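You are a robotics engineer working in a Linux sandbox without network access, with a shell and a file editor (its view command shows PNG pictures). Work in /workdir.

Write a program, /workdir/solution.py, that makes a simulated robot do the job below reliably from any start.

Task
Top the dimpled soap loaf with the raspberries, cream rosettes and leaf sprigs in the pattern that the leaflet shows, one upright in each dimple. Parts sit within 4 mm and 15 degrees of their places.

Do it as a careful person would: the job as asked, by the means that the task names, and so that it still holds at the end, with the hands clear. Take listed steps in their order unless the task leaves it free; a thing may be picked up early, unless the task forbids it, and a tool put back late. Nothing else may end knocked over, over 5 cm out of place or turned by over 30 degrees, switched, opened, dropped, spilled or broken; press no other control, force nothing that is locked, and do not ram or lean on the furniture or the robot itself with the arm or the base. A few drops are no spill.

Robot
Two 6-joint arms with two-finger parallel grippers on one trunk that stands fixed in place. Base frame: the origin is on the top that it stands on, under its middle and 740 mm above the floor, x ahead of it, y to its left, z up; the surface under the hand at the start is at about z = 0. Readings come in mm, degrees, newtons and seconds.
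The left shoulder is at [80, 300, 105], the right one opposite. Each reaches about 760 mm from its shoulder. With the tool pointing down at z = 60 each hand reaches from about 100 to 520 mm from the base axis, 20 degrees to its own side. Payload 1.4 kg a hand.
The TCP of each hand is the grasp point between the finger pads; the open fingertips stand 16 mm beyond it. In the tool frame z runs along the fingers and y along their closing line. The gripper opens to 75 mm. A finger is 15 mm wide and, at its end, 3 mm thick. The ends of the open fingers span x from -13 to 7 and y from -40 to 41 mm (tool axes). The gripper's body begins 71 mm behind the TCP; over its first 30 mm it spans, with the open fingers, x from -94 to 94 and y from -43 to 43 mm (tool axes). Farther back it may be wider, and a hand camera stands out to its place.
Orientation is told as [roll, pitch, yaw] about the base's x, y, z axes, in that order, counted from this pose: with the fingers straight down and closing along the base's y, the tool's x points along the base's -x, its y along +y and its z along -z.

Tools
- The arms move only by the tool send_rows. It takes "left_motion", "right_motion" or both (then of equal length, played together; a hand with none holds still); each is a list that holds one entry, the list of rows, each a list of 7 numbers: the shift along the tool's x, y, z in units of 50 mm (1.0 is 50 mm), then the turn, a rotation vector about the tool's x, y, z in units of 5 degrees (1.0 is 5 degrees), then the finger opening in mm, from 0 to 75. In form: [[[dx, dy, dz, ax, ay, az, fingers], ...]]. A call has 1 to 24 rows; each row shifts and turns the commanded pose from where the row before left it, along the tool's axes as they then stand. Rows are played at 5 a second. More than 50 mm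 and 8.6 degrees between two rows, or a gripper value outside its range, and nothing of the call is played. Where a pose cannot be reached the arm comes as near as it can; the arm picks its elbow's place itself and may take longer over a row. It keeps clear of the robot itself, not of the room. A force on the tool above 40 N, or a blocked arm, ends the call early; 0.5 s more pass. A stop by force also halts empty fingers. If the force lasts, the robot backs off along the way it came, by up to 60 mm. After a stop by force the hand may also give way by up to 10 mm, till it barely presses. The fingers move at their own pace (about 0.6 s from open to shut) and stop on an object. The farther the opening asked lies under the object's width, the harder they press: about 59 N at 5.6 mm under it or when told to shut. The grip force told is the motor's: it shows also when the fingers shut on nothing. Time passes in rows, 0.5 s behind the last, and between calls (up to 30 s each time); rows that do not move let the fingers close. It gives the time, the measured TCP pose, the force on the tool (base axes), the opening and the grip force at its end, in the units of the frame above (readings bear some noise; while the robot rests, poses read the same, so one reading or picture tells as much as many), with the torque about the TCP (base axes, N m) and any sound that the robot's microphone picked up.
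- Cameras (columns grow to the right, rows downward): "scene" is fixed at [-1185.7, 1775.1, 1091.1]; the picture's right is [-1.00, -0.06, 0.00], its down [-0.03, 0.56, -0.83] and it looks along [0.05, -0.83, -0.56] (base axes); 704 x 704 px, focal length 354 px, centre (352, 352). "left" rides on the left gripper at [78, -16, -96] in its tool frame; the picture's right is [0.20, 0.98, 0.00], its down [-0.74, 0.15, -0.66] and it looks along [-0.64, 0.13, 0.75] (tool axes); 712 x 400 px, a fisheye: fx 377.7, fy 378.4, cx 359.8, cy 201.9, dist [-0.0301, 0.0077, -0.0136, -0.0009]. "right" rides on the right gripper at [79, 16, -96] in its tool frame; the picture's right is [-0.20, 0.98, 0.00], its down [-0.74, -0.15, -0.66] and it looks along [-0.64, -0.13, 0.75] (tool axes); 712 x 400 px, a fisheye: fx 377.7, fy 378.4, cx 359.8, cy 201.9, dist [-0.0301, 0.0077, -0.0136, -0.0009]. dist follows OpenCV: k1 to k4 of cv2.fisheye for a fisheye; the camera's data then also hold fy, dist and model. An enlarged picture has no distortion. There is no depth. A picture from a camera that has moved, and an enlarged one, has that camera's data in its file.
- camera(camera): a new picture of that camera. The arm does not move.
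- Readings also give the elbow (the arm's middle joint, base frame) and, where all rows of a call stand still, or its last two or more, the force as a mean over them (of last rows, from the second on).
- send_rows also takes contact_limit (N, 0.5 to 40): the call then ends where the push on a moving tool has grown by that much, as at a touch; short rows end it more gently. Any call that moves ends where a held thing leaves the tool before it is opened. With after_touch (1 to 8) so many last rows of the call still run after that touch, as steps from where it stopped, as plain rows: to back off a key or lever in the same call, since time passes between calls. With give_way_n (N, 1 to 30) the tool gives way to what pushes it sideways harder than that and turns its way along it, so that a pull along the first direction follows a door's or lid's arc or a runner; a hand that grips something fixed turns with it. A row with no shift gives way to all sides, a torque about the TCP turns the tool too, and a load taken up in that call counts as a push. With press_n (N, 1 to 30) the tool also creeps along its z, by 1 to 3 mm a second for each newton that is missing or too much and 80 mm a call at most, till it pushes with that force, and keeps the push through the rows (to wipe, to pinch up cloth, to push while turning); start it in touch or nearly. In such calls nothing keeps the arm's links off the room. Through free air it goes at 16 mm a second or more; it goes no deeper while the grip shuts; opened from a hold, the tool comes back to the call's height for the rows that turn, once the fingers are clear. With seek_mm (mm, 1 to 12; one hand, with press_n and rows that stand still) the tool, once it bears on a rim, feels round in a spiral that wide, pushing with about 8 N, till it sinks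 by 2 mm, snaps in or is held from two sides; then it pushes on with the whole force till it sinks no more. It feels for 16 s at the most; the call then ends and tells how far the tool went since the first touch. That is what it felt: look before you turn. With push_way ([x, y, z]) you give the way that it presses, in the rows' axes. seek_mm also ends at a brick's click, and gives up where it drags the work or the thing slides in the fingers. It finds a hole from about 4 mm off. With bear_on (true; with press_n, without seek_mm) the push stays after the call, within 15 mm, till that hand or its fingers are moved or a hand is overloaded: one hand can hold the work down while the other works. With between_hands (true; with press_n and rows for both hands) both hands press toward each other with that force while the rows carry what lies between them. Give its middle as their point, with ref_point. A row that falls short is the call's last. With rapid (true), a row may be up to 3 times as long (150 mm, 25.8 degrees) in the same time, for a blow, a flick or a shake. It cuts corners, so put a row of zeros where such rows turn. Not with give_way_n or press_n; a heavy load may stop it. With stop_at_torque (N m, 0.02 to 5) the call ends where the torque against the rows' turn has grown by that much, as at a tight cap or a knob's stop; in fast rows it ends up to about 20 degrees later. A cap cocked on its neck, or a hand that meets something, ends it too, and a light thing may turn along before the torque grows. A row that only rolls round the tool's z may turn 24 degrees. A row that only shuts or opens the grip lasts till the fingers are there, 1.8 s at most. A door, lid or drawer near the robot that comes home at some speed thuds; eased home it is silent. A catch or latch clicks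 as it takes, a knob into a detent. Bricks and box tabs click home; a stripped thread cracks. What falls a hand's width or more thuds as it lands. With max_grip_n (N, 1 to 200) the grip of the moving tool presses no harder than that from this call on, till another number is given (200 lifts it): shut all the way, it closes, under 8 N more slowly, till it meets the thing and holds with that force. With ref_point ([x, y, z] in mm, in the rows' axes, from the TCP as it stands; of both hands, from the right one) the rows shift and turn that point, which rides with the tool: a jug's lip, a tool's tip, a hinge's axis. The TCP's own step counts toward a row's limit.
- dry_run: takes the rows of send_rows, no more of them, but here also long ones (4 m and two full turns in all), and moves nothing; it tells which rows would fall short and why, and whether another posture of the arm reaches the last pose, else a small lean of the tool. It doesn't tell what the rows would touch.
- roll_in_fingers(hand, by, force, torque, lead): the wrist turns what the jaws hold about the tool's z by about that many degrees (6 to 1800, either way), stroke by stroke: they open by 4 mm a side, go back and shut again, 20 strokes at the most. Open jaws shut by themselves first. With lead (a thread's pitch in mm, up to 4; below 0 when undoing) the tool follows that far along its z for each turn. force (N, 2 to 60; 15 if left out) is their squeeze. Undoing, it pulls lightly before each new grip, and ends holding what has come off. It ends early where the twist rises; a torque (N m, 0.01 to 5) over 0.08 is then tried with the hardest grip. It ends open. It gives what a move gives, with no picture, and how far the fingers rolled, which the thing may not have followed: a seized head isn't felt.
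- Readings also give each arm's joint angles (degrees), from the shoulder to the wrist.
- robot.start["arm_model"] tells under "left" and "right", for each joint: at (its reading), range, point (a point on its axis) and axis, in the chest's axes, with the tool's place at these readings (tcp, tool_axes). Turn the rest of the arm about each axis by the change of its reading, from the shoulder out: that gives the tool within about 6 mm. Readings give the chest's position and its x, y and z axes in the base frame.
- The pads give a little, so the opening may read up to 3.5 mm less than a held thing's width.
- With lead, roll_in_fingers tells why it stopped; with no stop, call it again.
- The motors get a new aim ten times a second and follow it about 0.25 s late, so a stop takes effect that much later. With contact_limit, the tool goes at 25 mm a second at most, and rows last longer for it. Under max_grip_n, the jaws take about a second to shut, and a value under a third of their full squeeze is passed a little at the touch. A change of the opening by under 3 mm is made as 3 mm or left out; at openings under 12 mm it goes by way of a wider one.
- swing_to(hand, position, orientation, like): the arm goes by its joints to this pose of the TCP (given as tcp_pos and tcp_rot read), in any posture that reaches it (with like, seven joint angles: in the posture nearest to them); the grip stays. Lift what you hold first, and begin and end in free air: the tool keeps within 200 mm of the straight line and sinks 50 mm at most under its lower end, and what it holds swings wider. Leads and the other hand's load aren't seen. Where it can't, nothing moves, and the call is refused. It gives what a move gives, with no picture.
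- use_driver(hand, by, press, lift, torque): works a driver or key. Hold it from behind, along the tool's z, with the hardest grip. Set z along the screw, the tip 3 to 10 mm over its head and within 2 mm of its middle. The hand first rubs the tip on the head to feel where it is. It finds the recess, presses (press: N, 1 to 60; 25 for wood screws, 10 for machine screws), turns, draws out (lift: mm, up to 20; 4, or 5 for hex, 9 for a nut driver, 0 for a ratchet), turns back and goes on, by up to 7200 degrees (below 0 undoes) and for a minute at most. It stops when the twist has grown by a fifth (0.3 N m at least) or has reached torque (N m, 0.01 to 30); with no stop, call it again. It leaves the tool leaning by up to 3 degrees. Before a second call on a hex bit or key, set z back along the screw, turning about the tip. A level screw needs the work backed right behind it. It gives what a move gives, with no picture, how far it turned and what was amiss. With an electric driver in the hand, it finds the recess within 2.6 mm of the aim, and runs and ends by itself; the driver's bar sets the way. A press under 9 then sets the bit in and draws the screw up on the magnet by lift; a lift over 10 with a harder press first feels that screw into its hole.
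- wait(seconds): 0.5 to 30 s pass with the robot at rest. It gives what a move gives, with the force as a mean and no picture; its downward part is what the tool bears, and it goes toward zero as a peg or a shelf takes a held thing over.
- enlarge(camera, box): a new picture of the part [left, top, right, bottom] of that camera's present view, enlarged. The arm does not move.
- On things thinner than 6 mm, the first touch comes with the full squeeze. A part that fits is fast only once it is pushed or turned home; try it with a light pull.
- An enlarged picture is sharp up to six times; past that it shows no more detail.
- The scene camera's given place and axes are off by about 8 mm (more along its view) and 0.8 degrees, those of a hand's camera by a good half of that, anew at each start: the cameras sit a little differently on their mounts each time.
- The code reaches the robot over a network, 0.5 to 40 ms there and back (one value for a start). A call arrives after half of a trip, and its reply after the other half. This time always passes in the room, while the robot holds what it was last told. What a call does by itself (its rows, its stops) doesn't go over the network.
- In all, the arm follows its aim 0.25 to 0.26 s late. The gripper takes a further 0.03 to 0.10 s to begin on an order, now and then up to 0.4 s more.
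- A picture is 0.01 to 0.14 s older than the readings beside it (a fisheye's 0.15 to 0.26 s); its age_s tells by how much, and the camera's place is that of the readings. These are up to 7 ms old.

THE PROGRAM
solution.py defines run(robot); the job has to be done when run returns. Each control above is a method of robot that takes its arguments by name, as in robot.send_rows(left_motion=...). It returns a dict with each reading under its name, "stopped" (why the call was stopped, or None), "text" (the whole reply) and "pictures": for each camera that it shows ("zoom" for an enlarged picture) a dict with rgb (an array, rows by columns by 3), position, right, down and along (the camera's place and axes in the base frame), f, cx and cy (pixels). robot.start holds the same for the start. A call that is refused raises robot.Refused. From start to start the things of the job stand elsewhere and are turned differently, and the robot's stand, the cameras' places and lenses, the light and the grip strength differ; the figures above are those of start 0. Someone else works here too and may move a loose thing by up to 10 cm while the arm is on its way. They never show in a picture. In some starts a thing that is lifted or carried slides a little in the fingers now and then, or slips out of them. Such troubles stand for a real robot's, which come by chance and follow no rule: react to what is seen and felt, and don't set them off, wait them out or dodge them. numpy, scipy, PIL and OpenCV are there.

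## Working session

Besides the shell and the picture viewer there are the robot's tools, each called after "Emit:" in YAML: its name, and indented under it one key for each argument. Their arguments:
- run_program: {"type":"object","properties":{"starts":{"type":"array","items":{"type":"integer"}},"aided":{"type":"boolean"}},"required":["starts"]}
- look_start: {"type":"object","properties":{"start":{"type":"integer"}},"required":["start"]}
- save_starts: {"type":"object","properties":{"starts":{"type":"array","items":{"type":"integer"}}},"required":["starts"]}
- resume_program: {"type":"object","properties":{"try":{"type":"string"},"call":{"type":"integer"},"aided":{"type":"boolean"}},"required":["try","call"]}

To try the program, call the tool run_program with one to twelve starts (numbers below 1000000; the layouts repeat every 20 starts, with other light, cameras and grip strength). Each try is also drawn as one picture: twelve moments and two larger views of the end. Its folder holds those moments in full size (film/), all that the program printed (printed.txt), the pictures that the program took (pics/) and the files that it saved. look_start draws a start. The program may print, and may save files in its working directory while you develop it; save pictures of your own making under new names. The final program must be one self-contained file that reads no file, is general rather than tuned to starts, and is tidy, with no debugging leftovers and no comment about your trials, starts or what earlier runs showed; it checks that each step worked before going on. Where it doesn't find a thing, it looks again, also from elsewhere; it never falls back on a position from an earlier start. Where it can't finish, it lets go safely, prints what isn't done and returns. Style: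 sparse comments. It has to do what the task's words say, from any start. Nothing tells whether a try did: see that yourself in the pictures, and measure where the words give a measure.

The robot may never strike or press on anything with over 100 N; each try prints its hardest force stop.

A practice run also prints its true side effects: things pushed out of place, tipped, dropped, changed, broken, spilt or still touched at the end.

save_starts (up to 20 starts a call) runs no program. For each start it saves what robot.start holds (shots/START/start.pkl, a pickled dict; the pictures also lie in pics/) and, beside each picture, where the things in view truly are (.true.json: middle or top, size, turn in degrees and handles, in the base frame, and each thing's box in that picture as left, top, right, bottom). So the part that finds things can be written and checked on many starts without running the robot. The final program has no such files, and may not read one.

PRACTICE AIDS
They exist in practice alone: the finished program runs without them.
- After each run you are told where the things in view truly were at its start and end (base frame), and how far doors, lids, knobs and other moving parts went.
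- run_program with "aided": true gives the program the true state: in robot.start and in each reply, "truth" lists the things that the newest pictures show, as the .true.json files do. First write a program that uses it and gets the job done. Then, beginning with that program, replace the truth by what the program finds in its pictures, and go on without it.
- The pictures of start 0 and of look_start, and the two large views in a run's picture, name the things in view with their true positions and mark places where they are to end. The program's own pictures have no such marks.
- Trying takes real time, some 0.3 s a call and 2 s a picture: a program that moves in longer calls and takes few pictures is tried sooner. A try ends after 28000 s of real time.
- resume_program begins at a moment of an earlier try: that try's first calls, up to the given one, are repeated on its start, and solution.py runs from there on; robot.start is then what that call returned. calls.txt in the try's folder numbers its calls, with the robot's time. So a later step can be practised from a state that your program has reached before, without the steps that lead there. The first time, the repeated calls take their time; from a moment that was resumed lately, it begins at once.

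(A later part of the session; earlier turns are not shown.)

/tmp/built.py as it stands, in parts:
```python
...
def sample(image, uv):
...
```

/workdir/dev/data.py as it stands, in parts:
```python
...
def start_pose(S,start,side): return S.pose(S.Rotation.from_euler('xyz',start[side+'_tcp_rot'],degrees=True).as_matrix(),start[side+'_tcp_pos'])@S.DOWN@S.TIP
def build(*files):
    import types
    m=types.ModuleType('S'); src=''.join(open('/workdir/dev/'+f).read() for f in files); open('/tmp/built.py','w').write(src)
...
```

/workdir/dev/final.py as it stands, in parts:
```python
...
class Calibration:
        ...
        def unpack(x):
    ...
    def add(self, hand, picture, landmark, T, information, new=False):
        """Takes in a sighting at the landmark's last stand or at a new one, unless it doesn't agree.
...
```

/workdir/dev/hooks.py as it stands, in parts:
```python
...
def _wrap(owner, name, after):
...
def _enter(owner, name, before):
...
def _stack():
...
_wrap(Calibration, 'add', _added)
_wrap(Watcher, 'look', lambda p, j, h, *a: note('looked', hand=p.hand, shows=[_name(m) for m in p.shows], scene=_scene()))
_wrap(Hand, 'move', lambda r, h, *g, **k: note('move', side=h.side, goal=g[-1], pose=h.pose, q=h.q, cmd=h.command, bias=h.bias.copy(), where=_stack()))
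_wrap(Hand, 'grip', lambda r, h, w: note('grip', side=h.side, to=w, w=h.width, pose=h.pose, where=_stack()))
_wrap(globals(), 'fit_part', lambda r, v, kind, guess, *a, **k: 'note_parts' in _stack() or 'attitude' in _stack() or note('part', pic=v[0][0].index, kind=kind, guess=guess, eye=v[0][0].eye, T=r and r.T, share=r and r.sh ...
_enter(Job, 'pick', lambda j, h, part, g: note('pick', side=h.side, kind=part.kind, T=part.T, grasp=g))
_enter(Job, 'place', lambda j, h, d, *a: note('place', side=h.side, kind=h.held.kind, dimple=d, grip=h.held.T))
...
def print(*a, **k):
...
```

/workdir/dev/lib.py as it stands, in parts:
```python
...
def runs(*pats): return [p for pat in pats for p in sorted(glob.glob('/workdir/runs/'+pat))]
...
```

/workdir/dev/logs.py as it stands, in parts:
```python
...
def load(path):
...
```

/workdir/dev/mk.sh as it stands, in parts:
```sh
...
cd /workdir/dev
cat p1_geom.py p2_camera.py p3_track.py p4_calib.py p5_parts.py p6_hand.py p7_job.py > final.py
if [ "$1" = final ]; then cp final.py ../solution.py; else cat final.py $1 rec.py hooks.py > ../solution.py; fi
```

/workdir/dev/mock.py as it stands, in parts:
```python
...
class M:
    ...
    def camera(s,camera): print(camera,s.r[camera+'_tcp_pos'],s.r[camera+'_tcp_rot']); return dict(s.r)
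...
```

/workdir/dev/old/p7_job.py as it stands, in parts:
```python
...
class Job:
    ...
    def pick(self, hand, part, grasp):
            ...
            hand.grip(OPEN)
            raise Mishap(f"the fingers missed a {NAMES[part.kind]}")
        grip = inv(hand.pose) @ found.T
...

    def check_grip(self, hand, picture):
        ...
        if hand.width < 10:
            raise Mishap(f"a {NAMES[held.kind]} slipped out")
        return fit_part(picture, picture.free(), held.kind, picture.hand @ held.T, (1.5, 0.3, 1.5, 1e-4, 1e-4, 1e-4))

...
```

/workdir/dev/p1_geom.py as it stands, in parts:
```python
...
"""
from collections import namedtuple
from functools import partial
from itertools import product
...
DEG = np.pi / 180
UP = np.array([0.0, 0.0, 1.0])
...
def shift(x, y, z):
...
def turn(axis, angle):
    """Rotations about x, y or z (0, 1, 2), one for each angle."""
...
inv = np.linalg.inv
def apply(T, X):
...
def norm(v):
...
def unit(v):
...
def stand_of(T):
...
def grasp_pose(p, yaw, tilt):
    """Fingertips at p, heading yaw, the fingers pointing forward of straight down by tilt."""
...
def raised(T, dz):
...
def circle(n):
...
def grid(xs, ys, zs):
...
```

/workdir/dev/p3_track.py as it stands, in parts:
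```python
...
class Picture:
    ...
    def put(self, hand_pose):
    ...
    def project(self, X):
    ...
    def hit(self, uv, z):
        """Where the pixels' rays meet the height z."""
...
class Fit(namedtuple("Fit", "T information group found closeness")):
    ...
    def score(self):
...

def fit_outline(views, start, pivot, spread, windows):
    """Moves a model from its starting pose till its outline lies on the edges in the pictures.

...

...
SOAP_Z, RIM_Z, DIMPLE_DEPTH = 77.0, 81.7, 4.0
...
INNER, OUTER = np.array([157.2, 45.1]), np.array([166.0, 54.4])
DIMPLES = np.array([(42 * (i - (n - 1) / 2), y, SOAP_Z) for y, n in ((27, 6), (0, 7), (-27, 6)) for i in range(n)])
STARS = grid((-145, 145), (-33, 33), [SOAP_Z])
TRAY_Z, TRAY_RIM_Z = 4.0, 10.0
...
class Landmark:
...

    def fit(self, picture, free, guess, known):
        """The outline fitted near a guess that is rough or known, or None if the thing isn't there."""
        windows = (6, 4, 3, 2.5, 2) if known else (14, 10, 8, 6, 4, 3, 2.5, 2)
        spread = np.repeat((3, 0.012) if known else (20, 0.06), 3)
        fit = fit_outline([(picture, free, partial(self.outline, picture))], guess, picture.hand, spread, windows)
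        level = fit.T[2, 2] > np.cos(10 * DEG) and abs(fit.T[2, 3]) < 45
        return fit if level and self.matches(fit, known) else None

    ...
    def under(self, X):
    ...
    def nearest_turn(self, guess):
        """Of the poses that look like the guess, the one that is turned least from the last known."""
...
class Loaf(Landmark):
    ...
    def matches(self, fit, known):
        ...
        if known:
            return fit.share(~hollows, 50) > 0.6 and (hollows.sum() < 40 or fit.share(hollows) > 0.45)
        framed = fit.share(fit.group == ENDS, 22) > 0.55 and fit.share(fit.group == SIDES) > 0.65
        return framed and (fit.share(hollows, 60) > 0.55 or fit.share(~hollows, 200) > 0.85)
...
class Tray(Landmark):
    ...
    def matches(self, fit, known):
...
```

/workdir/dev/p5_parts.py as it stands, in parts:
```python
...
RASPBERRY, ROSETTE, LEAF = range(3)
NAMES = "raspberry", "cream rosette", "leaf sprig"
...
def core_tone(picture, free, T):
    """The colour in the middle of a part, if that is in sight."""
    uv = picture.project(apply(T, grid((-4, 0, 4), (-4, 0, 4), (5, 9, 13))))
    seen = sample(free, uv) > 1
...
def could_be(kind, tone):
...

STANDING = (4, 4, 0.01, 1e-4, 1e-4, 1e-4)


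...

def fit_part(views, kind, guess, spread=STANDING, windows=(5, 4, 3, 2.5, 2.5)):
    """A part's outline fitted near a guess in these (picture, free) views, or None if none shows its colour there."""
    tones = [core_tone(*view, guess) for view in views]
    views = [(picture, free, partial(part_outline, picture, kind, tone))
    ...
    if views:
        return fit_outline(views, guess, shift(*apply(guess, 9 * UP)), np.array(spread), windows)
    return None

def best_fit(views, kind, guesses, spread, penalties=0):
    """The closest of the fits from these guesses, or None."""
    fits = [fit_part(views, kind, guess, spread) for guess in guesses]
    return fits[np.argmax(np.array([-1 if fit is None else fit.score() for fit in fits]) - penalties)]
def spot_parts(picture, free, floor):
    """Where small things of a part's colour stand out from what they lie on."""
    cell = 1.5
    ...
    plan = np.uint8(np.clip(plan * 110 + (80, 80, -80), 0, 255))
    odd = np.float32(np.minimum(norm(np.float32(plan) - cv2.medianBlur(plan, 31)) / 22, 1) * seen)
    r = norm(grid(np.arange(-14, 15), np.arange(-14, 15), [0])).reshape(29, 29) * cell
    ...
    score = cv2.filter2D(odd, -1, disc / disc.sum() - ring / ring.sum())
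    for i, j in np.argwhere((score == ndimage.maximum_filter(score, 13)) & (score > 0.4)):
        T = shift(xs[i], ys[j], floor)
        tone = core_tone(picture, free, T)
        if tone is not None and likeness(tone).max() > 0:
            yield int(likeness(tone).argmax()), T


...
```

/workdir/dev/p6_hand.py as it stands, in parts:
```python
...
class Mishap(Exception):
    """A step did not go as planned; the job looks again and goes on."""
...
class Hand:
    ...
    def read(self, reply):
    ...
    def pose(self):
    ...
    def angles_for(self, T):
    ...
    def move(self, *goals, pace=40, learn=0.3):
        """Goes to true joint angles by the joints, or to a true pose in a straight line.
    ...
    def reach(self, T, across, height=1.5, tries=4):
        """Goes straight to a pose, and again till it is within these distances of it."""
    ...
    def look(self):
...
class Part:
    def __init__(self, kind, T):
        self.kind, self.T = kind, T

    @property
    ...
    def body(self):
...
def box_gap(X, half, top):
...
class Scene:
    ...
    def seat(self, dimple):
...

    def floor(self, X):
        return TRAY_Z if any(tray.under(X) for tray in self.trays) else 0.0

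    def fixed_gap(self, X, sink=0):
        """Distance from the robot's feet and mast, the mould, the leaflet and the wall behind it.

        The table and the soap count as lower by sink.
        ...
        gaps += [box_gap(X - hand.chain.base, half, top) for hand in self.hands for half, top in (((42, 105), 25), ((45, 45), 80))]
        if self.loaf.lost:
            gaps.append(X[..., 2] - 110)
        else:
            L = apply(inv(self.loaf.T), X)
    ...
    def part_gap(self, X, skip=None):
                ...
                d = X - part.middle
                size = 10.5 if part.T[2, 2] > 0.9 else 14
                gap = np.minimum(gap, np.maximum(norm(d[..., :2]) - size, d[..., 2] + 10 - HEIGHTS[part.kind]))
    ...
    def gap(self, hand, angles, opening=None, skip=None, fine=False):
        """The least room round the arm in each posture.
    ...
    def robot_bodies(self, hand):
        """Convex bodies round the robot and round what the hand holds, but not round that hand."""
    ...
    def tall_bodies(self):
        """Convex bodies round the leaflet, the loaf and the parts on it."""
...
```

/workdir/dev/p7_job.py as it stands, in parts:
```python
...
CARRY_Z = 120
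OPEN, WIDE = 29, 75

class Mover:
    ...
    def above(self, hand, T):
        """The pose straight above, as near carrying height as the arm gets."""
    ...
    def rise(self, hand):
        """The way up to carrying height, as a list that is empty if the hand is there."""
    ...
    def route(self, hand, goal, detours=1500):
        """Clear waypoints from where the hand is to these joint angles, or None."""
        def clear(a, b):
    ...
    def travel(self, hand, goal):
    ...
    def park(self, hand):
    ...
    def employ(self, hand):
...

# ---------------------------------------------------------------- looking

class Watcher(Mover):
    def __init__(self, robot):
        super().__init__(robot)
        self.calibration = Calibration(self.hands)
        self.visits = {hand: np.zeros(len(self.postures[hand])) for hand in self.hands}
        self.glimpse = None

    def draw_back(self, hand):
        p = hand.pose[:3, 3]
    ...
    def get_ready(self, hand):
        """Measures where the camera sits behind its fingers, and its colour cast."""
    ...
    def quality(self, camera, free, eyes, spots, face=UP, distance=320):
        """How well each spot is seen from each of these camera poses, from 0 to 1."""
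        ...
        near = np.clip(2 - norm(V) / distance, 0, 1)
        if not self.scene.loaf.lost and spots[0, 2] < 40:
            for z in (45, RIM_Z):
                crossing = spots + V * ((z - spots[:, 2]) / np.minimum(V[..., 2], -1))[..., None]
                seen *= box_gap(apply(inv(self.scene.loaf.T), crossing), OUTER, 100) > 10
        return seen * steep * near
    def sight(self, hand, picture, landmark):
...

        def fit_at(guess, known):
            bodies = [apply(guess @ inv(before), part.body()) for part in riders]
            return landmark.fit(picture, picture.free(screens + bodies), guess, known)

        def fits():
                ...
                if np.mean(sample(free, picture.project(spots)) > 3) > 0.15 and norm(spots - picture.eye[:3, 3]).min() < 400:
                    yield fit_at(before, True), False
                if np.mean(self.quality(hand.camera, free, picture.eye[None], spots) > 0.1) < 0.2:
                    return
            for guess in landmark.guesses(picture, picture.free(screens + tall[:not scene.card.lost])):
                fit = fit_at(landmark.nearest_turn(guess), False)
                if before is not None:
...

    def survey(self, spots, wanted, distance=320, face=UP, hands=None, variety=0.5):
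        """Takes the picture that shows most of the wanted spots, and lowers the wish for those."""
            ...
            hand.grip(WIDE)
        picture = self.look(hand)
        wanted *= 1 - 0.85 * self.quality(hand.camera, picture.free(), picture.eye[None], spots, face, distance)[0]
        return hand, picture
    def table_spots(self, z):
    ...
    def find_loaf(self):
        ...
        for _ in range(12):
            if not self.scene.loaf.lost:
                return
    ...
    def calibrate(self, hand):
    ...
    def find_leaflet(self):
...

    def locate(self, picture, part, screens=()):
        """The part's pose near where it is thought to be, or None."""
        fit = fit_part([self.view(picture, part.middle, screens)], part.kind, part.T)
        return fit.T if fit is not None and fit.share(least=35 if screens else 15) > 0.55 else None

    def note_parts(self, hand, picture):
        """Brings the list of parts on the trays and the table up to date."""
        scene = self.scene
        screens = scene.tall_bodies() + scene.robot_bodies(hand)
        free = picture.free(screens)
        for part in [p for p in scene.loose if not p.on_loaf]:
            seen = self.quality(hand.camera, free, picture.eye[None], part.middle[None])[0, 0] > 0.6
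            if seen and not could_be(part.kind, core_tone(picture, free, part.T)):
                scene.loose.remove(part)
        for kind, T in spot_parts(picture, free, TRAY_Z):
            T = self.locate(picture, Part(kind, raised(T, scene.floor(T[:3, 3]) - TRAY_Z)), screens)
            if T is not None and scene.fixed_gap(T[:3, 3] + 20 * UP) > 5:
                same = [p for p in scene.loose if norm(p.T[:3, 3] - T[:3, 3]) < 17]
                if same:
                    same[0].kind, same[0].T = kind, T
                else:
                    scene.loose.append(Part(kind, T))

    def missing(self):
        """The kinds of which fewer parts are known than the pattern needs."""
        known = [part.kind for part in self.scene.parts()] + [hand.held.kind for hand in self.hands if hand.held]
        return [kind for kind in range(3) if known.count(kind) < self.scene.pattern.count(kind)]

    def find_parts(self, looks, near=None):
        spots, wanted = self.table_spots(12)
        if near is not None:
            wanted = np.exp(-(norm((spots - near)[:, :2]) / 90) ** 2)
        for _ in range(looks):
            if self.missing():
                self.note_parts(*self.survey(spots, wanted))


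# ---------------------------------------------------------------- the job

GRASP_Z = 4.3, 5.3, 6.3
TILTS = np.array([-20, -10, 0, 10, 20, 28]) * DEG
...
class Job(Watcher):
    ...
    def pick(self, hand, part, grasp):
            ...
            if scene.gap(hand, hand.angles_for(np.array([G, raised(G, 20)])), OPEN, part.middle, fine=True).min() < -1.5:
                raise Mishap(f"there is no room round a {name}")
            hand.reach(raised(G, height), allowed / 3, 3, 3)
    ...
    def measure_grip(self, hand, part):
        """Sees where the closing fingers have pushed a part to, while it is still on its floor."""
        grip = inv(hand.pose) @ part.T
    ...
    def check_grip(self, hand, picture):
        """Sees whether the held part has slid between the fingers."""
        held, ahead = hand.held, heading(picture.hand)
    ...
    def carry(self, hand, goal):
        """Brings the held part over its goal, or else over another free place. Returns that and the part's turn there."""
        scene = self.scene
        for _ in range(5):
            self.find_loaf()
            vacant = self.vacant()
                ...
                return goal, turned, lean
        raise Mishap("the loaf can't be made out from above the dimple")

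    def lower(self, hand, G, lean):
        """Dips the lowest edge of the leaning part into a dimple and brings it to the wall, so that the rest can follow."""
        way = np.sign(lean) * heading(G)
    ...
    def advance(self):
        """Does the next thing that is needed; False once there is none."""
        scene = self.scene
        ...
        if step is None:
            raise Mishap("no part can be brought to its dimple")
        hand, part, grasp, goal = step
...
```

```bash
cd /workdir/dev; for k in p1_geom p2_camera p3_track p4_calib p5_parts p6_hand p7_job; do cp $k.py old/${k}_015.py; done
cat > x.py <<'EOF'
from sub import sub
sub('p1_geom.py',
'from collections import namedtuple\n','from collections import Counter, namedtuple\nfrom contextlib import suppress\n')
sub('p3_track.py',
'''    def fit(self, picture, free, guess, known):
        """The outline fitted near a guess that is rough or known, or None if the thing isn't there."""
        windows = (6, 4, 3, 2.5, 2) if known else (14, 10, 8, 6, 4, 3, 2.5, 2)
        spread = np.repeat((3, 0.012) if known else (20, 0.06), 3)
''','''    def fit(self, picture, free, guess, doubt):
        """The outline fitted near a guess that may be off by doubt, or None if the thing isn't there."""
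        windows = [window for window in (14, 10, 8, 6, 4, 3, 2.5, 2) if window <= 2 * doubt]
        spread = np.repeat((doubt, min(0.004 * doubt, 0.06)), 3)
''',
'self.matches(fit, known) else None','self.matches(fit, doubt < 10) else None',
'''            return fit.share(~hollows, 50) > 0.6 and (hollows.sum() < 40 or fit.share(hollows) > 0.45)
''','''            least = 0.45 if fit.share(hollows, 100) > 0.75 else 0.6
            return fit.share(~hollows, 50) > least and (hollows.sum() < 40 or fit.share(hollows) > 0.45)
''')
sub('p5_parts.py',
'''picture.project(apply(T, grid((-4, 0, 4), (-4, 0, 4), (5, 9, 13))))''',
'''picture.project(apply(T, np.concatenate([5.5 * circle(9) + z * UP for z in (5, 9, 13)])))''',
'''STANDING = (4, 4, 0.01, 1e-4, 1e-4, 1e-4)
''','''def attitudes(X, floor, n):
    """The poses of a part with its middle over X: standing, then lying in n directions."""
    lying = shift(*X[:2], floor + 9.2) @ turn(2, np.arange(n) * 2 * np.pi / n) @ turn(1, 101 * DEG) @ shift(0, 0, -10)
    return [shift(*X[:2], floor), *lying]


def upright(T):
    return T[2, 2] > 0.9
''',
'''def fit_part(views, kind, guess, spread=STANDING, windows=(5, 4, 3, 2.5, 2.5)):
    """A part's outline fitted near a guess in these (picture, free) views, or None if none shows its colour there."""
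''','''def fit_part(views, kind, guess, play=(4, 4, 0.01), sway=1e-4, windows=(5, 4, 3, 2.5, 2.5)):
    """A part's outline fitted near a guess in these (picture, free) views, or None if none shows its colour there.

    play and sway: how far the guess may be off along each axis, and in tilt.
    """
    spread = np.r_[play, sway, sway, 1e-4 if upright(guess) else 0.15]
''',
'np.array(spread), windows)','spread, windows)',
'''def best_fit(views, kind, guesses, spread, penalties=0):''','''def best_fit(views, kind, guesses, play, penalties):''',
'fit_part(views, kind, guess, spread) for guess','fit_part(views, kind, guess, play) for guess',
'''"""Where small things of a part's colour stand out from what they lie on."""''',
'''"""The kinds and middles of small things that have a part's colour and stand out from what they lie on."""''',
'/ 22, 1) * seen)','/ 16, 1) * seen)','(score > 0.4)','(score > 0.38)',
'''        T = shift(xs[i], ys[j], floor)
        tone = core_tone(picture, free, T)
''','''        tone = core_tone(picture, free, shift(xs[i], ys[j], floor))
''','argmax()), T\n','argmax()), X[i, j]\n')
sub('p6_hand.py',
'''    def __init__(self, kind, T):
        self.kind, self.T = kind, T
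''','''    """A topping at pose T. A suspect one may lie on its side or be gone; examining it tells."""

    def __init__(self, kind, T, suspect=False):
        self.kind, self.T, self.suspect, self.examined = kind, T, suspect, False
''',
'''    def floor(self, X):
''','''    def floor(self, X):
        """The height on which a part stands that has its middle over X."""
        if self.loaf.under(X):
            off = norm((apply(inv(self.loaf.T), X) - DIMPLES)[:, :2]).min()
            return np.interp(off, (2, 7), (SOAP_Z - DIMPLE_DEPTH, SOAP_Z))
''',
'''feet and mast, the mould, the leaflet and the wall behind it.''','''feet and mast, the trays' rims, the mould, the leaflet and the wall.''',
'''        if self.loaf.lost:
            gaps.append(X[..., 2] - 110)
''','''        for tray in (tray for tray in self.trays if not tray.lost):
            L = apply(inv(tray.T), X)
            gaps.append(np.maximum(box_gap(L, tray.half, TRAY_RIM_Z - 2), (tray.half - 3 - np.abs(L[..., :2])).min(-1)))
        if self.loaf.lost:
            gaps.append(X[..., 2] - 110)
''',
'10.5 if part.T[2, 2] > 0.9 else 14','10.5 if upright(part.T) else 14')

s=open('p7_job.py').read()
head=s[:s.index('# ---------------------------------------------------------------- the job')]
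open('p7_job.py','w').write(head.rstrip('\n')+'\n')
sub('p7_job.py',
'OPEN, WIDE = 29, 75','OPEN, AJAR, WIDE = 29, 36, 75',
'''# ---------------------------------------------------------------- looking

class Watcher''','''# ---------------------------------------------------------------- looking

def side_view(k):
    """The k-th of a series of slanting directions that go all round."""
    return unit(UP + 0.8 * turn(2, 2.4 * k)[:3, 0])


class Watcher''',
'''        self.glimpse = None

''','''        self.glimpse, self.upset, self.losses = None, None, []

''',
'''if not self.scene.loaf.lost and spots[0, 2] < 40:''','''if not self.scene.loaf.lost:''',
'''seen *= box_gap(apply(inv(self.scene.loaf.T), crossing), OUTER, 100) > 10''',
'''seen *= (box_gap(apply(inv(self.scene.loaf.T), crossing), OUTER, 100) > 10) | (spots[:, 2] > 40)''',
'def fit_at(guess, known):','def fit_at(guess, doubt):','guess, known)\n\n        def fits','guess, doubt)\n\n        def fits',
'''                    yield fit_at(before, True), False
''','''                    for doubt in (3, 7) if landmark is scene.loaf else (3,):
                        yield fit_at(before, doubt), False
''',
'nearest_turn(guess), False)','nearest_turn(guess), 20)',
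'hands=None, variety=0.5):','hands=None, variety=0.5, at=None):',
'''        picture = self.look(hand)
        wanted''','''        picture = self.look(hand, at)
        wanted''')
s=open('p7_job.py').read()
s=s[:s.index('    def locate(self')]+'''    def locate(self, picture, part, screens=()):
        """The fit of a part's outline near where it is thought to be, and the share of the outline that it met."""
        fit = fit_part([self.view(picture, part.middle, screens)], part.kind, part.T)
        return (part.T, 0) if fit is None else (fit.T, fit.share(least=35 if screens else 15))

    def missing(self):
        """The kinds of which fewer parts are known than the pattern needs."""
        known = [part.kind for part in self.scene.parts()] + [hand.held.kind for hand in self.hands if hand.held]
        return [kind for kind in range(3) if known.count(kind) < self.scene.pattern.count(kind)]

    def forget(self, part):
        self.scene.loose.remove(part)
        self.losses.append(part.middle)

    def note_spot(self, picture, free, screens, kind, X):
        """Takes what is spotted at X for a known part or for a new one, if its outline is a part's."""
        scene, upset = self.scene, self.upset is not None
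        X = picture.hit(picture.project(X), scene.floor(X) + 10)
        standing, *lying = (Part(kind, T, upset) for T in attitudes(X, scene.floor(X), 6))
        T, share = self.locate(picture, standing, screens)
        same = [p for p in scene.parts() if min(norm(p.middle - X), norm(p.middle - apply(T, 10 * UP))) < 17]
        if same:
            if share > 0.55 and not same[0].examined:
                same[0].kind, same[0].T = kind, T
        elif sample(free, picture.project(X + 12 * circle(12))).min() > 2:
            if share > 0.65:
                scene.loose.append(Part(kind, T, upset))
            elif upset and kind in self.missing() and any(self.locate(picture, p, screens)[1] > 0.6 for p in lying):
                scene.loose.append(standing)

    def note_parts(self, hand, picture):
        """Brings the list of loose parts up to date. The loaf is searched only for a part that was dropped."""
        scene = self.scene
        robot = scene.robot_bodies(hand)
        screens = robot + scene.tall_bodies()
        free = picture.free(screens)
        for part in [p for p in scene.loose if not p.on_loaf]:
            seen = self.quality(hand.camera, free, picture.eye[None], part.middle[None])[0, 0] > 0.6
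            if seen and not could_be(part.kind, core_tone(picture, free, part.T)):
                self.forget(part)
        for kind, X in spot_parts(picture, free, TRAY_Z):
            if scene.fixed_gap(X + 10 * UP) > 5:
                self.note_spot(picture, free, screens, kind, X)
        if self.upset is not None and self.missing() and scene.loaf in picture.shows:
            stars = [apply(scene.loaf.T, star + grid((-9, 9), (-9, 9), (0, 10))) for star in STARS]
            others = stars + [part.body() for part in scene.parts() if part.on_loaf]
            for kind, X in spot_parts(picture, picture.free(robot + others), SOAP_Z):
                if kind in self.missing() and scene.loaf.under(X):
                    self.note_spot(picture, picture.free(robot), robot + stars, kind, X)

    def examine(self, part):
        """Looks at a part from several sides to tell whether it stands or lies; forgets it if it isn't there."""
        scene, views, spots = self.scene, [], part.middle + 12 * circle(8)
        for k in range(7):
            hand, picture = self.survey(spots, np.ones(8), 170, side_view(k), at=part.middle)
            free = picture.free(scene.robot_bodies(hand))
            if self.quality(hand.camera, free, picture.eye[None], spots, UP, 200).mean() > 0.3:
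                views.append(picture)
            if len(views) == 3:
                break
        for _ in range(2):
            screened = [self.view(picture, part.middle) for picture in views]
            guesses = attitudes(part.middle, scene.floor(part.middle), 12)
            fits = [[fit for view in screened if (fit := fit_part([view], part.kind, T))] for T in guesses]
            scores = np.array([sum(fit.score() for fit in found) for found in fits]) / max(len(views), 1)
            if scores.max() < 0.1:
                break
            scores[0] += 0.05 * (part.kind == RASPBERRY) * bool(fits[0])
            found = fits[scores.argmax()]
            part.T = max(found, key=Fit.score).T
            part.T[:3, 3] += np.mean([apply(fit.T, 10 * UP) for fit in found], 0) - part.middle
        part.suspect, part.examined = False, True
        if scores.max() < 0.25 or (part.on_loaf and scene.part_gap(part.middle, part.middle, 0.1) < 4):
            self.forget(part)

    def examine_suspects(self):
        for part in [p for p in self.scene.loose if p.suspect]:
            self.examine(part)

    def find_parts(self, looks, near=None):
        """Searches the table and the loaf, or what is near a point, till no part is missing."""
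        spots, wanted = self.table_spots(12)
        spots[[self.scene.loaf.under(spot) for spot in spots], 2] = SOAP_Z + 10
        if near is not None:
            wanted = np.exp(-(norm((spots - near)[:, :2]) / 90) ** 2)
        for _ in range(looks):
            if self.missing():
                self.note_parts(*self.survey(spots, wanted, 320 if near is None else 240))
                self.examine_suspects()
'''
s=s.replace('''if scores.max() < 0.25 or (part.on_loaf and scene.part_gap(part.middle, part.middle, 0.1) < 4):''','''if scores.max() < 0.25 or any(norm(p.middle - part.middle) < 12 for p in scene.parts() if p is not part):''')
open('p7_job.py','w').write(s)
EOF
python x.py
cat > p8_plan.py <<'EOF'


# ---------------------------------------------------------------- planning

GRASP_Z, WAIST_Z = (4.3, 5.3, 6.3), (7, 4.5, 8)
TILTS = np.array([-20, -10, 0, 10, 20, 28]) * DEG
TURNS = np.arange(-110, 111, 10) * DEG
LEAN = 10 * DEG
NO_WAY = -50

Step = namedtuple("Step", "hand part grasp grip goal")


def grip_with(kind, tilt):
    """A part's pose in a hand that holds it at this tilt."""
    return inv(grasp_pose((GRASP_Z[kind] + 2.5 * abs(np.sin(tilt))) * UP, 0, tilt))


def leaned(grip, lean):
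    """What stands upright in the hand when a part at this grip leans ahead by this angle."""
    return pose(turn(1, -lean)[:3, :3] @ grip[:3, :3], grip[:3, 3])


def heading(T):
    return unit(-T[:3, 0] * (1, 1, 0))


def opening_for(part):
    return OPEN if upright(part.T) else AJAR


def best(ways):
    """Of (merit, way) pairs the best way, or None if none is possible."""
    return max([(NO_WAY, None), *ways], key=lambda way: way[0])[1]


class Planner(Watcher):
    def __init__(self, robot):
        super().__init__(robot)
        self.failed = []

    def site(self, goal):
        """A goal is a dimple's number or a pose on the table."""
        return self.scene.seat(goal) if isinstance(goal, int) else goal

    def rate(self, hand, poses, middle, opening=OPEN):
        """The merit of each of these poses of the hand at a part with this middle."""
        merits, foot = np.full(len(poses), 2.0 * NO_WAY), middle - 10 * UP
        angles = hand.angles_for(np.array([raised(poses, dz) for dz in (0, 12, 40, max(45, 90 - foot[2]))]))
        slack = hand.slack(angles[:3]).min(0)
        reached = slack > 2
        if not reached.any():
            return merits
        G, angles = poses[reached], angles[:, reached]
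        low = hand.slack(angles[3]) < 1
        angles[3, low] = angles[2, low]
        room = self.scene.gap(hand, angles, opening, middle, fine=True).min(0)
        eyes = (raised(G, 20) @ hand.camera.mount)[:, :3, 3]
        sight = foot + np.arange(15, 130, 8)[:, None, None] * unit(eyes - foot)
        view = np.minimum(self.scene.part_gap(sight, middle), self.scene.fixed_gap(sight + 6 * UP)).min(0)
        merit = np.minimum(room, 4) + 0.2 * np.minimum(view, 8) + 0.3 * np.minimum(slack[reached], 8) - 2 * low
        for F in self.failed:
            merit -= 3 * ((norm((G - F)[:, :3, 3]) < 12) & (norm((G - F)[:, :3, 1]) < 0.5))
        merits[reached] = np.where(room < 0, 2 * NO_WAY, merit)
        return merits

    def hold(self, hand, part, grip, lift=0):
        """The merit and the pose of the best way to hold a part where it is, so that it sits at grip in the hand."""
        foot = part.middle + (lift - 10) * UP
        out = foot - hand.chain.base
        G = shift(*foot) @ turn(2, np.arctan2(out[1], out[0]) + TURNS - np.arctan2(*heading(inv(grip))[1::-1])) @ inv(grip)
        merits = self.rate(hand, G, foot + 10 * UP, opening_for(part)) - 1.2 * np.abs(TURNS)
        if not upright(part.T):
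            merits -= 6 * np.abs(G[:, :3, 1] @ part.T[:3, 2])
        return merits.max(), G[merits.argmax()]

    def setting(self, hand, goal, grip):
        """The merit, the hand's pose and the part's lean of the best way to set down a part that sits at grip.

        A part enters a dimple leaning; one that was picked up lying is let go as near upright as the hand allows.
        """
        if isinstance(goal, int):
            leans, steepest = {LEAN: 0, -LEAN: 0.7}, np.cos(33 * DEG)
        else:
            steepest = np.cos(41 * DEG)
            leans = {0: 0} if -grip[2, 2] > steepest else {lean * DEG: abs(lean) / 5 - 5 for lean in (25, 30, 35, -25, -30, -35)}
        ways = [(2 * NO_WAY, None, 0)]
        for lean, cost in leans.items():
            if -leaned(grip, lean)[2, 2] > steepest:
                merit, G = self.hold(hand, Part(None, self.site(goal)), leaned(grip, lean), 13 * abs(np.sin(lean)))
                ways.append((merit - cost, G, lean))
        return max(ways, key=lambda way: way[0])

    def plan(self, parts, goal):
        """The best step that takes one of the parts to a goal with one hand, or None."""
        ways, most, step = [], NO_WAY, None
        for hand, tilt in product(self.hands, TILTS):
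            grip = grip_with(parts[0].kind, tilt)
            merit = self.setting(hand, goal, grip)[0] - 0.1 * abs(tilt / DEG - 2)
            if merit > NO_WAY:
                ways.append((merit, hand, grip))
        for (k, part), (merit, hand, grip) in product(enumerate(parts), ways):
            if merit + 8 - k > most:
                taking, grasp = self.hold(hand, part, grip)
                if merit + taking - k > most:
                    most, step = merit + taking - k, Step(hand, part, grasp, grip, goal)
        return step

    def plan_righting(self, part):
        """A step that stands a lying part up on the table, or else takes it to where there is room for that."""
        yaws, tilts = np.arctan2(*part.T[1::-1, 2]) + np.pi * np.array([0, 0, 1, 1]), np.array([-34, -28, 34, 40]) * DEG
        G = grasp_pose(apply(part.T, WAIST_Z[part.kind] * UP), yaws, tilts) @ shift(0, 0, 4)
        grasps = [(merit, hand, grasp, inv(grasp) @ part.T) for hand in self.hands
                  for merit, grasp in zip(self.rate(hand, G, part.middle, AJAR), G) if merit > NO_WAY]
        for goal in self.clearings(part.middle):
            if step := best((merit + self.setting(hand, goal, grip)[0], Step(hand, part, grasp, grip, goal))
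                            for merit, hand, grasp, grip in grasps):
                return step
        for hand in sorted(self.hands, key=lambda hand: norm(hand.chain.base - part.middle)):
            for goal in self.clearings(hand.chain.base + (220, 0, 0))[:4]:
                if step := self.plan([part], goal):
                    return step
        return None

    def vacant(self, but=None):
        scene = self.scene
        others = [p.middle for p in scene.parts() if p is not but]
        return [i for i in range(len(DIMPLES)) if all(norm(scene.seat(i)[:3, 3] + 10 * UP - p) > 23 for p in others)]

    def clearings(self, near):
        """Free places on the table, those near a point first."""
        scene = self.scene
        spots = grid(np.arange(130, 451, 40), np.arange(-380, 381, 40), [0])
        free = (scene.fixed_gap(spots + 70 * UP) > 58) & (scene.part_gap(spots + 10 * UP) > 39)
        for tray in scene.trays:
            free &= tray.lost or box_gap(apply(inv(tray.T), spots), tray.half, 99) > 25
        return [shift(*spot) for spot in sorted(spots[free], key=lambda spot: norm(spot - near))]

    def steps(self):
        """The steps that might come next, by urgency; those that can't be done are None.

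        Stray parts on the loaf come first, then the low kinds before the tall ones.
        A dimple beyond a hand's reach is served by way of another place.
        """
        scene = self.scene
        for part in [p for p in scene.loose if p.on_loaf]:
            if upright(part.T):
                goals = sorted((i for i in self.vacant(part) if scene.pattern[i] == part.kind),
                               key=lambda i: norm(scene.seat(i)[:3, 3] - part.middle))
                yield from (self.plan([part], goal) for goal in goals + self.clearings(part.middle)[:8])
            else:
                yield self.plan_righting(part)
        for kind in (RASPBERRY, ROSETTE, LEAF):
            parts = sorted((p for p in scene.loose if p.kind == kind), key=lambda p: min(norm(p.middle - h.chain.base) for h in self.hands))
            standing = [p for p in parts if upright(p.T)]
            goals = [i for i in self.vacant() if scene.pattern[i] == kind and standing]
            for goal in sorted(goals, key=lambda i: -norm(scene.seat(i)[:3, 3] - standing[-1].middle)):
                yield self.plan(standing, goal)
                for via in sorted(self.vacant(), key=lambda i: abs(scene.seat(i)[1, 3]))[:3] + self.clearings((200, 0, 0))[:6]:
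                    if self.plan([Part(kind, self.site(via))], goal):
                        yield self.plan(standing, via)
            yield from (self.plan_righting(p) for p in parts if p not in standing)

    def choose(self):
        return next(filter(None, self.steps()), None)
EOF
cat > p9_job.py <<'EOF'


# ---------------------------------------------------------------- the job

# By kind: the most that a seated part's height, tilt and offset seem to add up to.
SEATED = 3.0, 2.15, 1.6


class Job(Planner):
    def __init__(self, robot):
        super().__init__(robot)
        self.passed, self.redone, self.taken = set(), Counter(), None

    def disturb(self, X):
        """What is near the fingers' work has to be inspected anew."""
        self.passed = {i for i in self.passed if norm(self.scene.seat(i)[:3, 3] - X) > 55}

    def approach(self, hand, part, grasp):
        """Brings the open fingers down to just above a part, following where it is seen. Returns the grasp there."""
        scene, name, planned, opening = self.scene, NAMES[part.kind], part.middle, opening_for(part)
        self.employ(hand)
        hand.opening = hand.opening if self.rise(hand) else opening
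        self.travel(hand, self.above(hand, grasp))
        if hand.opening != opening:
            hand.grip(opening)
        for height, allowed, least in ((36, 2.7, 0), (24, 1.3, 0.45 if part.examined else 0.8)):
            picture = self.look(hand, planned)
            self.note_parts(hand, picture)
            T, share = self.locate(picture, part)
            if share > 0.55:
                part.T = T
            if part not in scene.loose or norm(part.middle - planned) > 12 or share < least:
                part.suspect = share < least
                raise Mishap(f"a {name} doesn't look as expected")
            G = shift(*(part.middle - planned)) @ grasp
            if scene.gap(hand, hand.angles_for(np.array([G, raised(G, 20)])), opening, part.middle, fine=True).min() < -1.5:
                raise Mishap(f"there is no room round a {name}")
            hand.reach(raised(G, height), allowed, 3, 3)
        return G

    def pick(self, hand, part, grasp, grip):
        self.failed.append(grasp)
        G, standing, middle = self.approach(hand, part, grasp), upright(part.T), part.middle
        self.disturb(middle)
        part.suspect = True
        for attempt in range(3):
            if attempt:
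                hand.grip(OPEN)
            self.taken = shift(*(part.middle - middle)) @ G
            hand.reach(self.taken, 1.3, 1.0, 3)
            hand.grip(0)
            if not 12 < hand.width < (30 if part.examined else 22):
                raise Mishap(f"the fingers missed a {NAMES[part.kind]}")
            if not standing:
                break
            self.measure_grip(hand, part)
            grip = inv(hand.pose) @ part.T
            if (hand.pose - G)[2, 3] < 2 and abs((part.middle - hand.pose[:3, 3]) @ heading(G)) < 4.5:
                break
        self.failed.pop()
        self.scene.loose.remove(part)
        hand.held = Part(part.kind, grip, not standing)
        hand.move(raised(hand.pose, 28), pace=15)

    def measure_grip(self, hand, part):
        """Sees where the closing fingers have pushed a part to, while it is still on its floor."""
        grip = inv(hand.pose) @ part.T
        grip[1, 3] = 0
        picture = self.look(hand, part.middle)
        part.T = shift(*(hand.pose @ grip)[:2, 3], part.T[2, 3]) @ turn(2, stand_of(hand.pose)[2])
        guesses = [shift(*x * heading(hand.pose)) @ part.T for x in (-5, 0, 5)]
        fit = best_fit([self.view(picture, part.middle)], part.kind, guesses, (3, 0.2, 0.01), (0.05, 0, 0.05))
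        if fit is not None and fit.score() > 0.33:
            part.T = fit.T

    def check_grip(self, hand, picture):
        """Sees whether the held part has slid between the fingers."""
        held, ahead = hand.held, heading(picture.hand)
        T = picture.hand @ held.T
        guesses = [shift(*way) @ T for way in (0 * UP, -3 * UP, -6 * UP, 3 * ahead, 6 * ahead)]
        fit = best_fit([(picture, picture.free())], held.kind, guesses, (0.3, 0.3, 0.3), (0, 0.08, 0.1, 0.08, 0.1))
        if fit is not None and norm((fit.T - T)[:3, 3]) > 1.5:
            held.T = inv(picture.hand) @ fit.T

    def carry(self, hand, goal):
        """Brings the held part over its goal, or else over another free place.

        Returns that place, the part's pose relative to it, and its lean.
        """
        scene, held = self.scene, hand.held
        for _ in range(5):
            self.find_loaf()
            dimples = [] if held.suspect else sorted(self.vacant(), key=lambda i: scene.pattern[i] != held.kind)
            for goal in [goal] * (goal is not None) + dimples + self.clearings(hand.pose[:3, 3]):
                merit, G, lean = self.setting(hand, goal, held.T)
                if merit > NO_WAY:
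                    break
            else:
                raise Mishap(f"there is no place for a {NAMES[held.kind]}")
            stand, turned = scene.loaf.stand, inv(self.site(goal)) @ G @ held.T
            self.employ(hand)
            self.failed.append(G)
            self.travel(hand, self.above(hand, G))
            picture = self.look(hand, G[:3, 3])
            if hand.width < 12:
                raise Mishap(f"a {NAMES[held.kind]} slipped out")
            scene.loaf.lost = isinstance(goal, int) and scene.loaf not in picture.shows
            if not scene.loaf.lost and scene.loaf.stand == stand:
                self.failed.pop()
                return goal, turned, lean
        raise Mishap("the loaf can't be made out from above the dimple")

    def lower(self, hand, G, lean):
        """Dips the lowest edge of the leaning part into a dimple and brings it to the wall, so that the rest can follow."""
        way = np.sign(lean) * heading(G)
        hand.reach(shift(*5.2 * UP - 2.3 * way) @ G, 0.8, 1.3, 5)
        hand.move(shift(*1.5 * UP - 1.3 * way) @ G, pace=8, learn=0)
        hand.reach(shift(*2.7 * way) @ G, 1.2, 1.0, 2)

    def place(self, hand, goal):
        scene, held = self.scene, hand.held
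        goal, turned, lean = self.carry(hand, goal)
        stand, in_dimple = scene.loaf.stand, isinstance(goal, int)
        hand.reach(raised(self.site(goal) @ turned @ inv(held.T), 12), 1.5, 2, 2)
        picture = self.look(hand, self.site(goal)[:3, 3])
        if scene.loaf.stand != stand:
            raise Mishap("the loaf has moved")
        if not held.suspect:
            self.check_grip(hand, picture)
        part = Part(held.kind, self.site(goal), held.suspect)
        self.disturb(part.middle)
        G = part.T @ turned @ inv(held.T)
        if in_dimple:
            self.lower(hand, G, lean)
        else:
            hand.reach(G, 2, 1, 3)
        hand.grip(hand.width + (14 if held.suspect else 7))
        hand.held = None
        if in_dimple and scene.pattern[goal] == part.kind:
            scene.topped.add(goal)
        else:
            scene.loose.append(part)
        hand.move(raised(hand.pose, 32), pace=15)
        if self.locate(self.look(hand, part.middle), part)[1] < 0.55:
            if part in scene.loose:
                part.suspect = True
            else:
                self.inspect([goal])

    def seated(self, pictures, dimple):
        """Whether these pictures show the right part standing squarely in a dimple."""
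        part = Part(self.scene.pattern[dimple], self.scene.seat(dimple))
        views = [self.view(picture, part.middle) for picture in pictures if norm(picture.eye[:3, 3] - part.middle) < 300]
        fit = fit_part(views, part.kind, part.T, (3, 3, 2), 0.2, (4, 3, 2.5, 2.5, 2.5))
        if fit is None or fit.share() < 0.8:
            return False
        off = apply(fit.T, 10 * UP) - part.middle
        return off[2] + 0.07 * norm(fit.T[:2, 2]) / DEG + 0.5 * norm(off[:2]) < SEATED[part.kind]

    def inspect(self, dimples):
        """Looks at these dimples from several sides; a part that doesn't sit right counts as loose again."""
        scene, wanted, views = self.scene, np.ones(len(dimples)), []
        for k in range(14):
            spots = apply(scene.loaf.T, DIMPLES[dimples])
            _, picture = self.survey(spots, wanted, 170, unit(UP + side_view(k)), variety=0.4, at=spots[0])
            if scene.loaf in picture.shows:
                views.append((picture, inv(scene.loaf.T) @ picture.hand))
            if len(views) > 2 and wanted.max() < 0.01:
                break
        if len(views) < 2:
            scene.loaf.lost = True
            raise Mishap("the loaf can't be inspected")
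        for picture, seen_from in views:
            picture.put(scene.loaf.T @ seen_from)
        for i in dimples:
            if self.seated([picture for picture, _ in views], i):
                self.passed.add(i)
            elif self.redone[i] < 3:
                self.redone[i] += 1
                self.upset = scene.seat(i)[:3, 3]
                scene.topped.remove(i)
                scene.loose.append(Part(scene.pattern[i], scene.seat(i), True))
            else:
                print(f"the {NAMES[scene.pattern[i]]} in dimple {i + 1} may not sit right")
                self.passed.add(i)

    def recover(self):
        """After a mishap: notes where a part was lost or missed, and opens empty fingers."""
        for hand in self.hands:
            if hand.held is not None:
                hand.grip(0)
            if hand.opening < OPEN - 6 and (hand.held is None or hand.width < 12):
                self.upset, hand.held = hand.pose[:3, 3], None
                self.losses.append(self.upset)
                self.passed.clear()
                hand.grip(AJAR if hand.width > OPEN - 6 else OPEN)

    def prepare(self):
        """Makes sure that the cameras and arms are measured, and the loaf and the pattern known."""
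        for hand in self.hands:
            if hand.drawn_back is False:
                self.draw_back(hand)
        for hand in self.hands:
            if not hand.ready:
                self.get_ready(hand)
        self.find_loaf()
        for hand in self.hands:
            self.calibrate(hand)
        self.find_leaflet()

    def advance(self):
        """Does the next thing that is needed; False once there is none."""
        scene, step = self.scene, None
        for hand in self.hands:
            if hand.held is not None:
                self.place(hand, None)
        self.prepare()
        if len(scene.topped) < len(DIMPLES):
            self.examine_suspects()
            if self.losses:
                self.find_parts(6, self.losses[-1])
                self.losses.clear()
            step = self.choose()
        if step is None and self.missing():
            self.find_parts(8)
            self.find_parts(4, self.upset)
            step = self.choose()
        if step is not None:
            self.pick(*step[:4])
            self.place(step.hand, step.goal)
        elif scene.topped - self.passed:
            self.inspect(sorted(scene.topped - self.passed))
        elif len(scene.topped) < len(DIMPLES):
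            raise Mishap("no part can be brought to its dimple")
        else:
            return False
        return True

    def finish(self):
        """Puts back what a hand still holds, parks the arms and tells what isn't done."""
        scene = self.scene
        for hand in self.hands:
            if hand.held is not None:
                with suppress(Mishap):
                    hand.move(*self.rise(hand), hand.angles_for(self.above(hand, self.taken)), self.taken, pace=20)
                with suppress(Mishap):
                    hand.held = None
                    hand.grip(AJAR)
        for hand in self.hands:
            with suppress(Mishap):
                hand.move(*self.route(hand, hand.home) or self.rise(hand) or [hand.angles])
        for state, dimples in ("topped", set(range(len(DIMPLES))) - scene.topped), ("inspected", scene.topped - self.passed):
            if dimples:
                print(f"Not {state}: dimples", ", ".join(str(i + 1) for i in sorted(dimples)))

    def work(self):
        mishaps = 0
        for _ in range(90):
            try:
                if mishaps:
                    self.recover()
                if not self.advance():
                    break
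                mishaps = 0
            except Mishap as mishap:
                print(mishap)
                mishaps += 1
                if mishaps == 8:
                    break
        self.finish()


def run(robot):
    Job(robot).work()
EOF
python - <<'EOF'
from sub import sub
sub('/workdir/dev/p9_job.py','''            if hand.drawn_back is False:
                self.draw_back(hand)
''','''            if not hand.ready and hand.pose[0, 3] > 320:
                self.draw_back(hand)
''')
sub('/workdir/dev/mk.sh','p7_job.py >','p7_job.py p8_plan.py p9_job.py >')
EOF
git -C /workdir status 2>/dev/null | head -1; cat ex9.py | head -30; python - <<'EOF'
import sys; sys.path.insert(0,'/workdir/dev')
from logs import *
import glob
for p in sorted(glob.glob('/workdir/runs/014*'))[:12]:
    s=load(p+'/log.pkl')[0][2]; print(p[-7:],s['left_tcp_pos'],s['right_tcp_pos'])
EOF
```

```text
# ---- experiment: lean-in with deliberate errors
_rng = np.random.default_rng(5)
_lower = Job.lower
def _wrong(self, hand, G, lean):
    e = _rng.choice([3, -3, 2, -2, 4, -4]); note('error', e=e)
    _lower(self, hand, shift(*np.sign(lean) * heading(G) * e) @ G, lean)
Job.lower = _wrong
_start0 [392.7, 296.7, 114.7] [398.6, -296.2, 119.2]
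_start1 [397.3, 296.2, 112.3] [398.4, -296.7, 118.9]
start10 [397.4, 297.0, 112.2] [398.9, -296.7, 118.9]
start13 [393.5, 296.4, 113.3] [398.5, -297.1, 118.8]
start14 [398.8, 296.3, 115.1] [399.0, -296.1, 119.1]
start16 [398.7, 296.0, 117.2] [394.9, -296.4, 124.2]
start18 [398.3, 296.3, 106.8] [399.7, -296.2, 116.8]
start19 [398.7, 296.4, 112.1] [399.1, -296.3, 118.9]
_start3 [397.3, 296.2, 112.4] [398.8, -296.1, 118.9]
_start4 [397.8, 296.2, 118.5] [399.3, -296.0, 118.9]
_start7 [398.0, 296.3, 124.0] [306.2, -296.9, 126.4]
_start9 [392.8, 296.1, 114.8] [397.5, -296.6, 120.6]
```

```bash
cd /workdir/dev; cat > x.py <<'EOF'
from sub import sub
sub('p9_job.py','''        for hand in self.hands:
            if not hand.ready and hand.pose[0, 3] > 320:
                self.draw_back(hand)
''','',
'''        mishaps = 0
        for _ in range(90):''','''        for hand in self.hands:
            with suppress(Mishap):
                self.draw_back(hand)
        mishaps = 0
        for _ in range(90):''',
'hand.opening < OPEN - 6 and (','hand.opening == 0 and (',
'hand.grip(AJAR if hand.width > OPEN - 6 else OPEN)','hand.grip(max(hand.width + 5, OPEN))',
'''                    hand.grip(AJAR)
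        for hand in self.hands:
            with suppress(Mishap):
                hand.move(*self.route(hand, hand.home) or self.rise(hand) or [hand.angles])
''','''                    hand.grip(OPEN)
                    hand.move(raised(hand.pose, 32), pace=15)
        for hand in self.hands:
            with suppress(Mishap):
                self.park(hand)
''')
sub('hooks.py',"'attitude' in _stack()","'examine' in _stack()",
"lambda j, h, part, g: note('pick', side=h.side, kind=part.kind, T=part.T, grasp=g))","lambda j, h, part, g, grip: note('pick', side=h.side, kind=part.kind, T=part.T.copy(), grasp=g, grip=grip))\n"
"_enter(Watcher, 'examine', lambda j, part: note('examine', kind=part.kind, T=part.T.copy()))\n"
"_wrap(Watcher, 'examine', lambda r, j, part: note('examined', kind=part.kind, T=part.T.copy(), kept=part in j.scene.loose))\n"
"_wrap(Watcher, 'forget', lambda r, j, part: note('forgot', kind=part.kind, T=part.T.copy(), where=_stack()))\n"
"_wrap(Job, 'seated', lambda r, j, P, i: note('seated', dimple=i, ok=r, loaf=j.scene.loaf.T, kind=j.scene.pattern[i], n=len(P)))",
"_wrap(Watcher, 'look', lambda p, j, h, *a:","_wrap(Watcher, 'look', lambda p, j, h, *a, **k:")
sub('data.py',"def build(*files):\n","ALL='p1_geom.py p2_camera.py p3_track.py p4_calib.py p5_parts.py p6_hand.py p7_job.py p8_plan.py p9_job.py'.split()\ndef build(*files):\n    files=files or ALL\n")
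EOF
python x.py
cat > ex10.py <<'EOF'

# ---- experiment: the job with forced drops
_rng = [None]; _n = [0]; _when = {}
_carry = Job.carry
def _dropping(self, hand, goal):
    if _rng[0] is None:
        _rng[0] = np.random.default_rng(int(abs(hand.pose[0, 3]) * 1000))
        for k, w in zip(_rng[0].choice(np.arange(1, 27), 7, replace=False), _rng[0].permutation([0, 0, 0.4, 0.6, 1, 1, 1])): _when[k] = w
    _n[0] += 1
    if _n[0] in _when and isinstance(goal, int):
        self.employ(hand)
        G = self.setting(hand, goal, hand.held.T)[1]
        way = G is not None and self.route(hand, hand.angles_for(self.above(hand, G)))
        if way:
            w = _when[_n[0]]
            if w == 0 or len(way) > 2: hand.move(way[0])
            else:
                hand.move(*way[:-1]) if way[:-1] else None
                hand.move(hand.angles + w * (way[-1] - hand.angles))
            if w == 1: hand.move(shift(*_rng[0].uniform(-14, 14, 2), 3) @ hand.pose)
            T = hand.pose @ turn(1, _rng[0].choice([-1, 1]) * 0.3)
            if hand.slack(hand.angles_for(T)) > 0 and self.scene.gap(hand, hand.angles_for(T)) > 8: hand.move(T)
            hand.grip(45); note('dropped', kind=hand.held.kind, at=hand.pose[:3, 3])
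            raise Mishap('forced drop of %s at %s' % (NAMES[hand.held.kind], hand.pose[:3, 3].round()))
    return _carry(self, hand, goal)
Job.carry = _dropping
EOF
cat > y1.py <<'EOF'
"""offline checks: colour core on logged views, reach of the righting grasps"""
from lib import *
import pickle,os
S=build()
L=load(runs('014_start0')[0]+'/log.pkl'); start=unpack(L[0][2])
class R: pass
R.start=start; job=S.Job(R); hand=job.hands[0]
for r in range(100,520,40):
    row=''
    for yaw in np.arange(0,360,15)*S.DEG:
        T=S.shift(80+r,300,9.2)@S.turn(2,yaw)@S.turn(1,101*S.DEG)@S.shift(0,0,-10)
        G=S.grasp_pose(S.apply(T,7*S.UP),yaw+np.pi*np.array([0,0,1,1]),np.array([-34,-28,34,40])*S.DEG)@S.shift(0,0,4)
        a=hand.angles_for(np.array([S.raised(G,dz) for dz in(0,12,40)])); row+=str(int((hand.slack(a).min(0)>2).sum()))
    print(r,row)
EOF
python y1.py; ./mk.sh ex10.py; python -m pyflakes final.py 2>&1 | head; ls /tmp/*.pkl
```

```text
100 222222200000000000222222
140 222222340000000004322222
180 122222342000000024322222
220 111222444200000244422211
260 000122444421112444422100
300 000012444222222244421000
340 000002444222222244420000
380 000001444222222244410000
420 000000444222222244400000
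460 000000044222222244000000
500 000000024222222242000000
python3.13: No module named pyflakes
/tmp/c13.pkl
/tmp/f1.pkl
/tmp/f2a.pkl
/tmp/f2b.pkl
/tmp/g0.pkl
/tmp/g1.pkl
/tmp/g2a.pkl
/tmp/g2b.pkl
/tmp/g5a.pkl
/tmp/g5b.pkl
```

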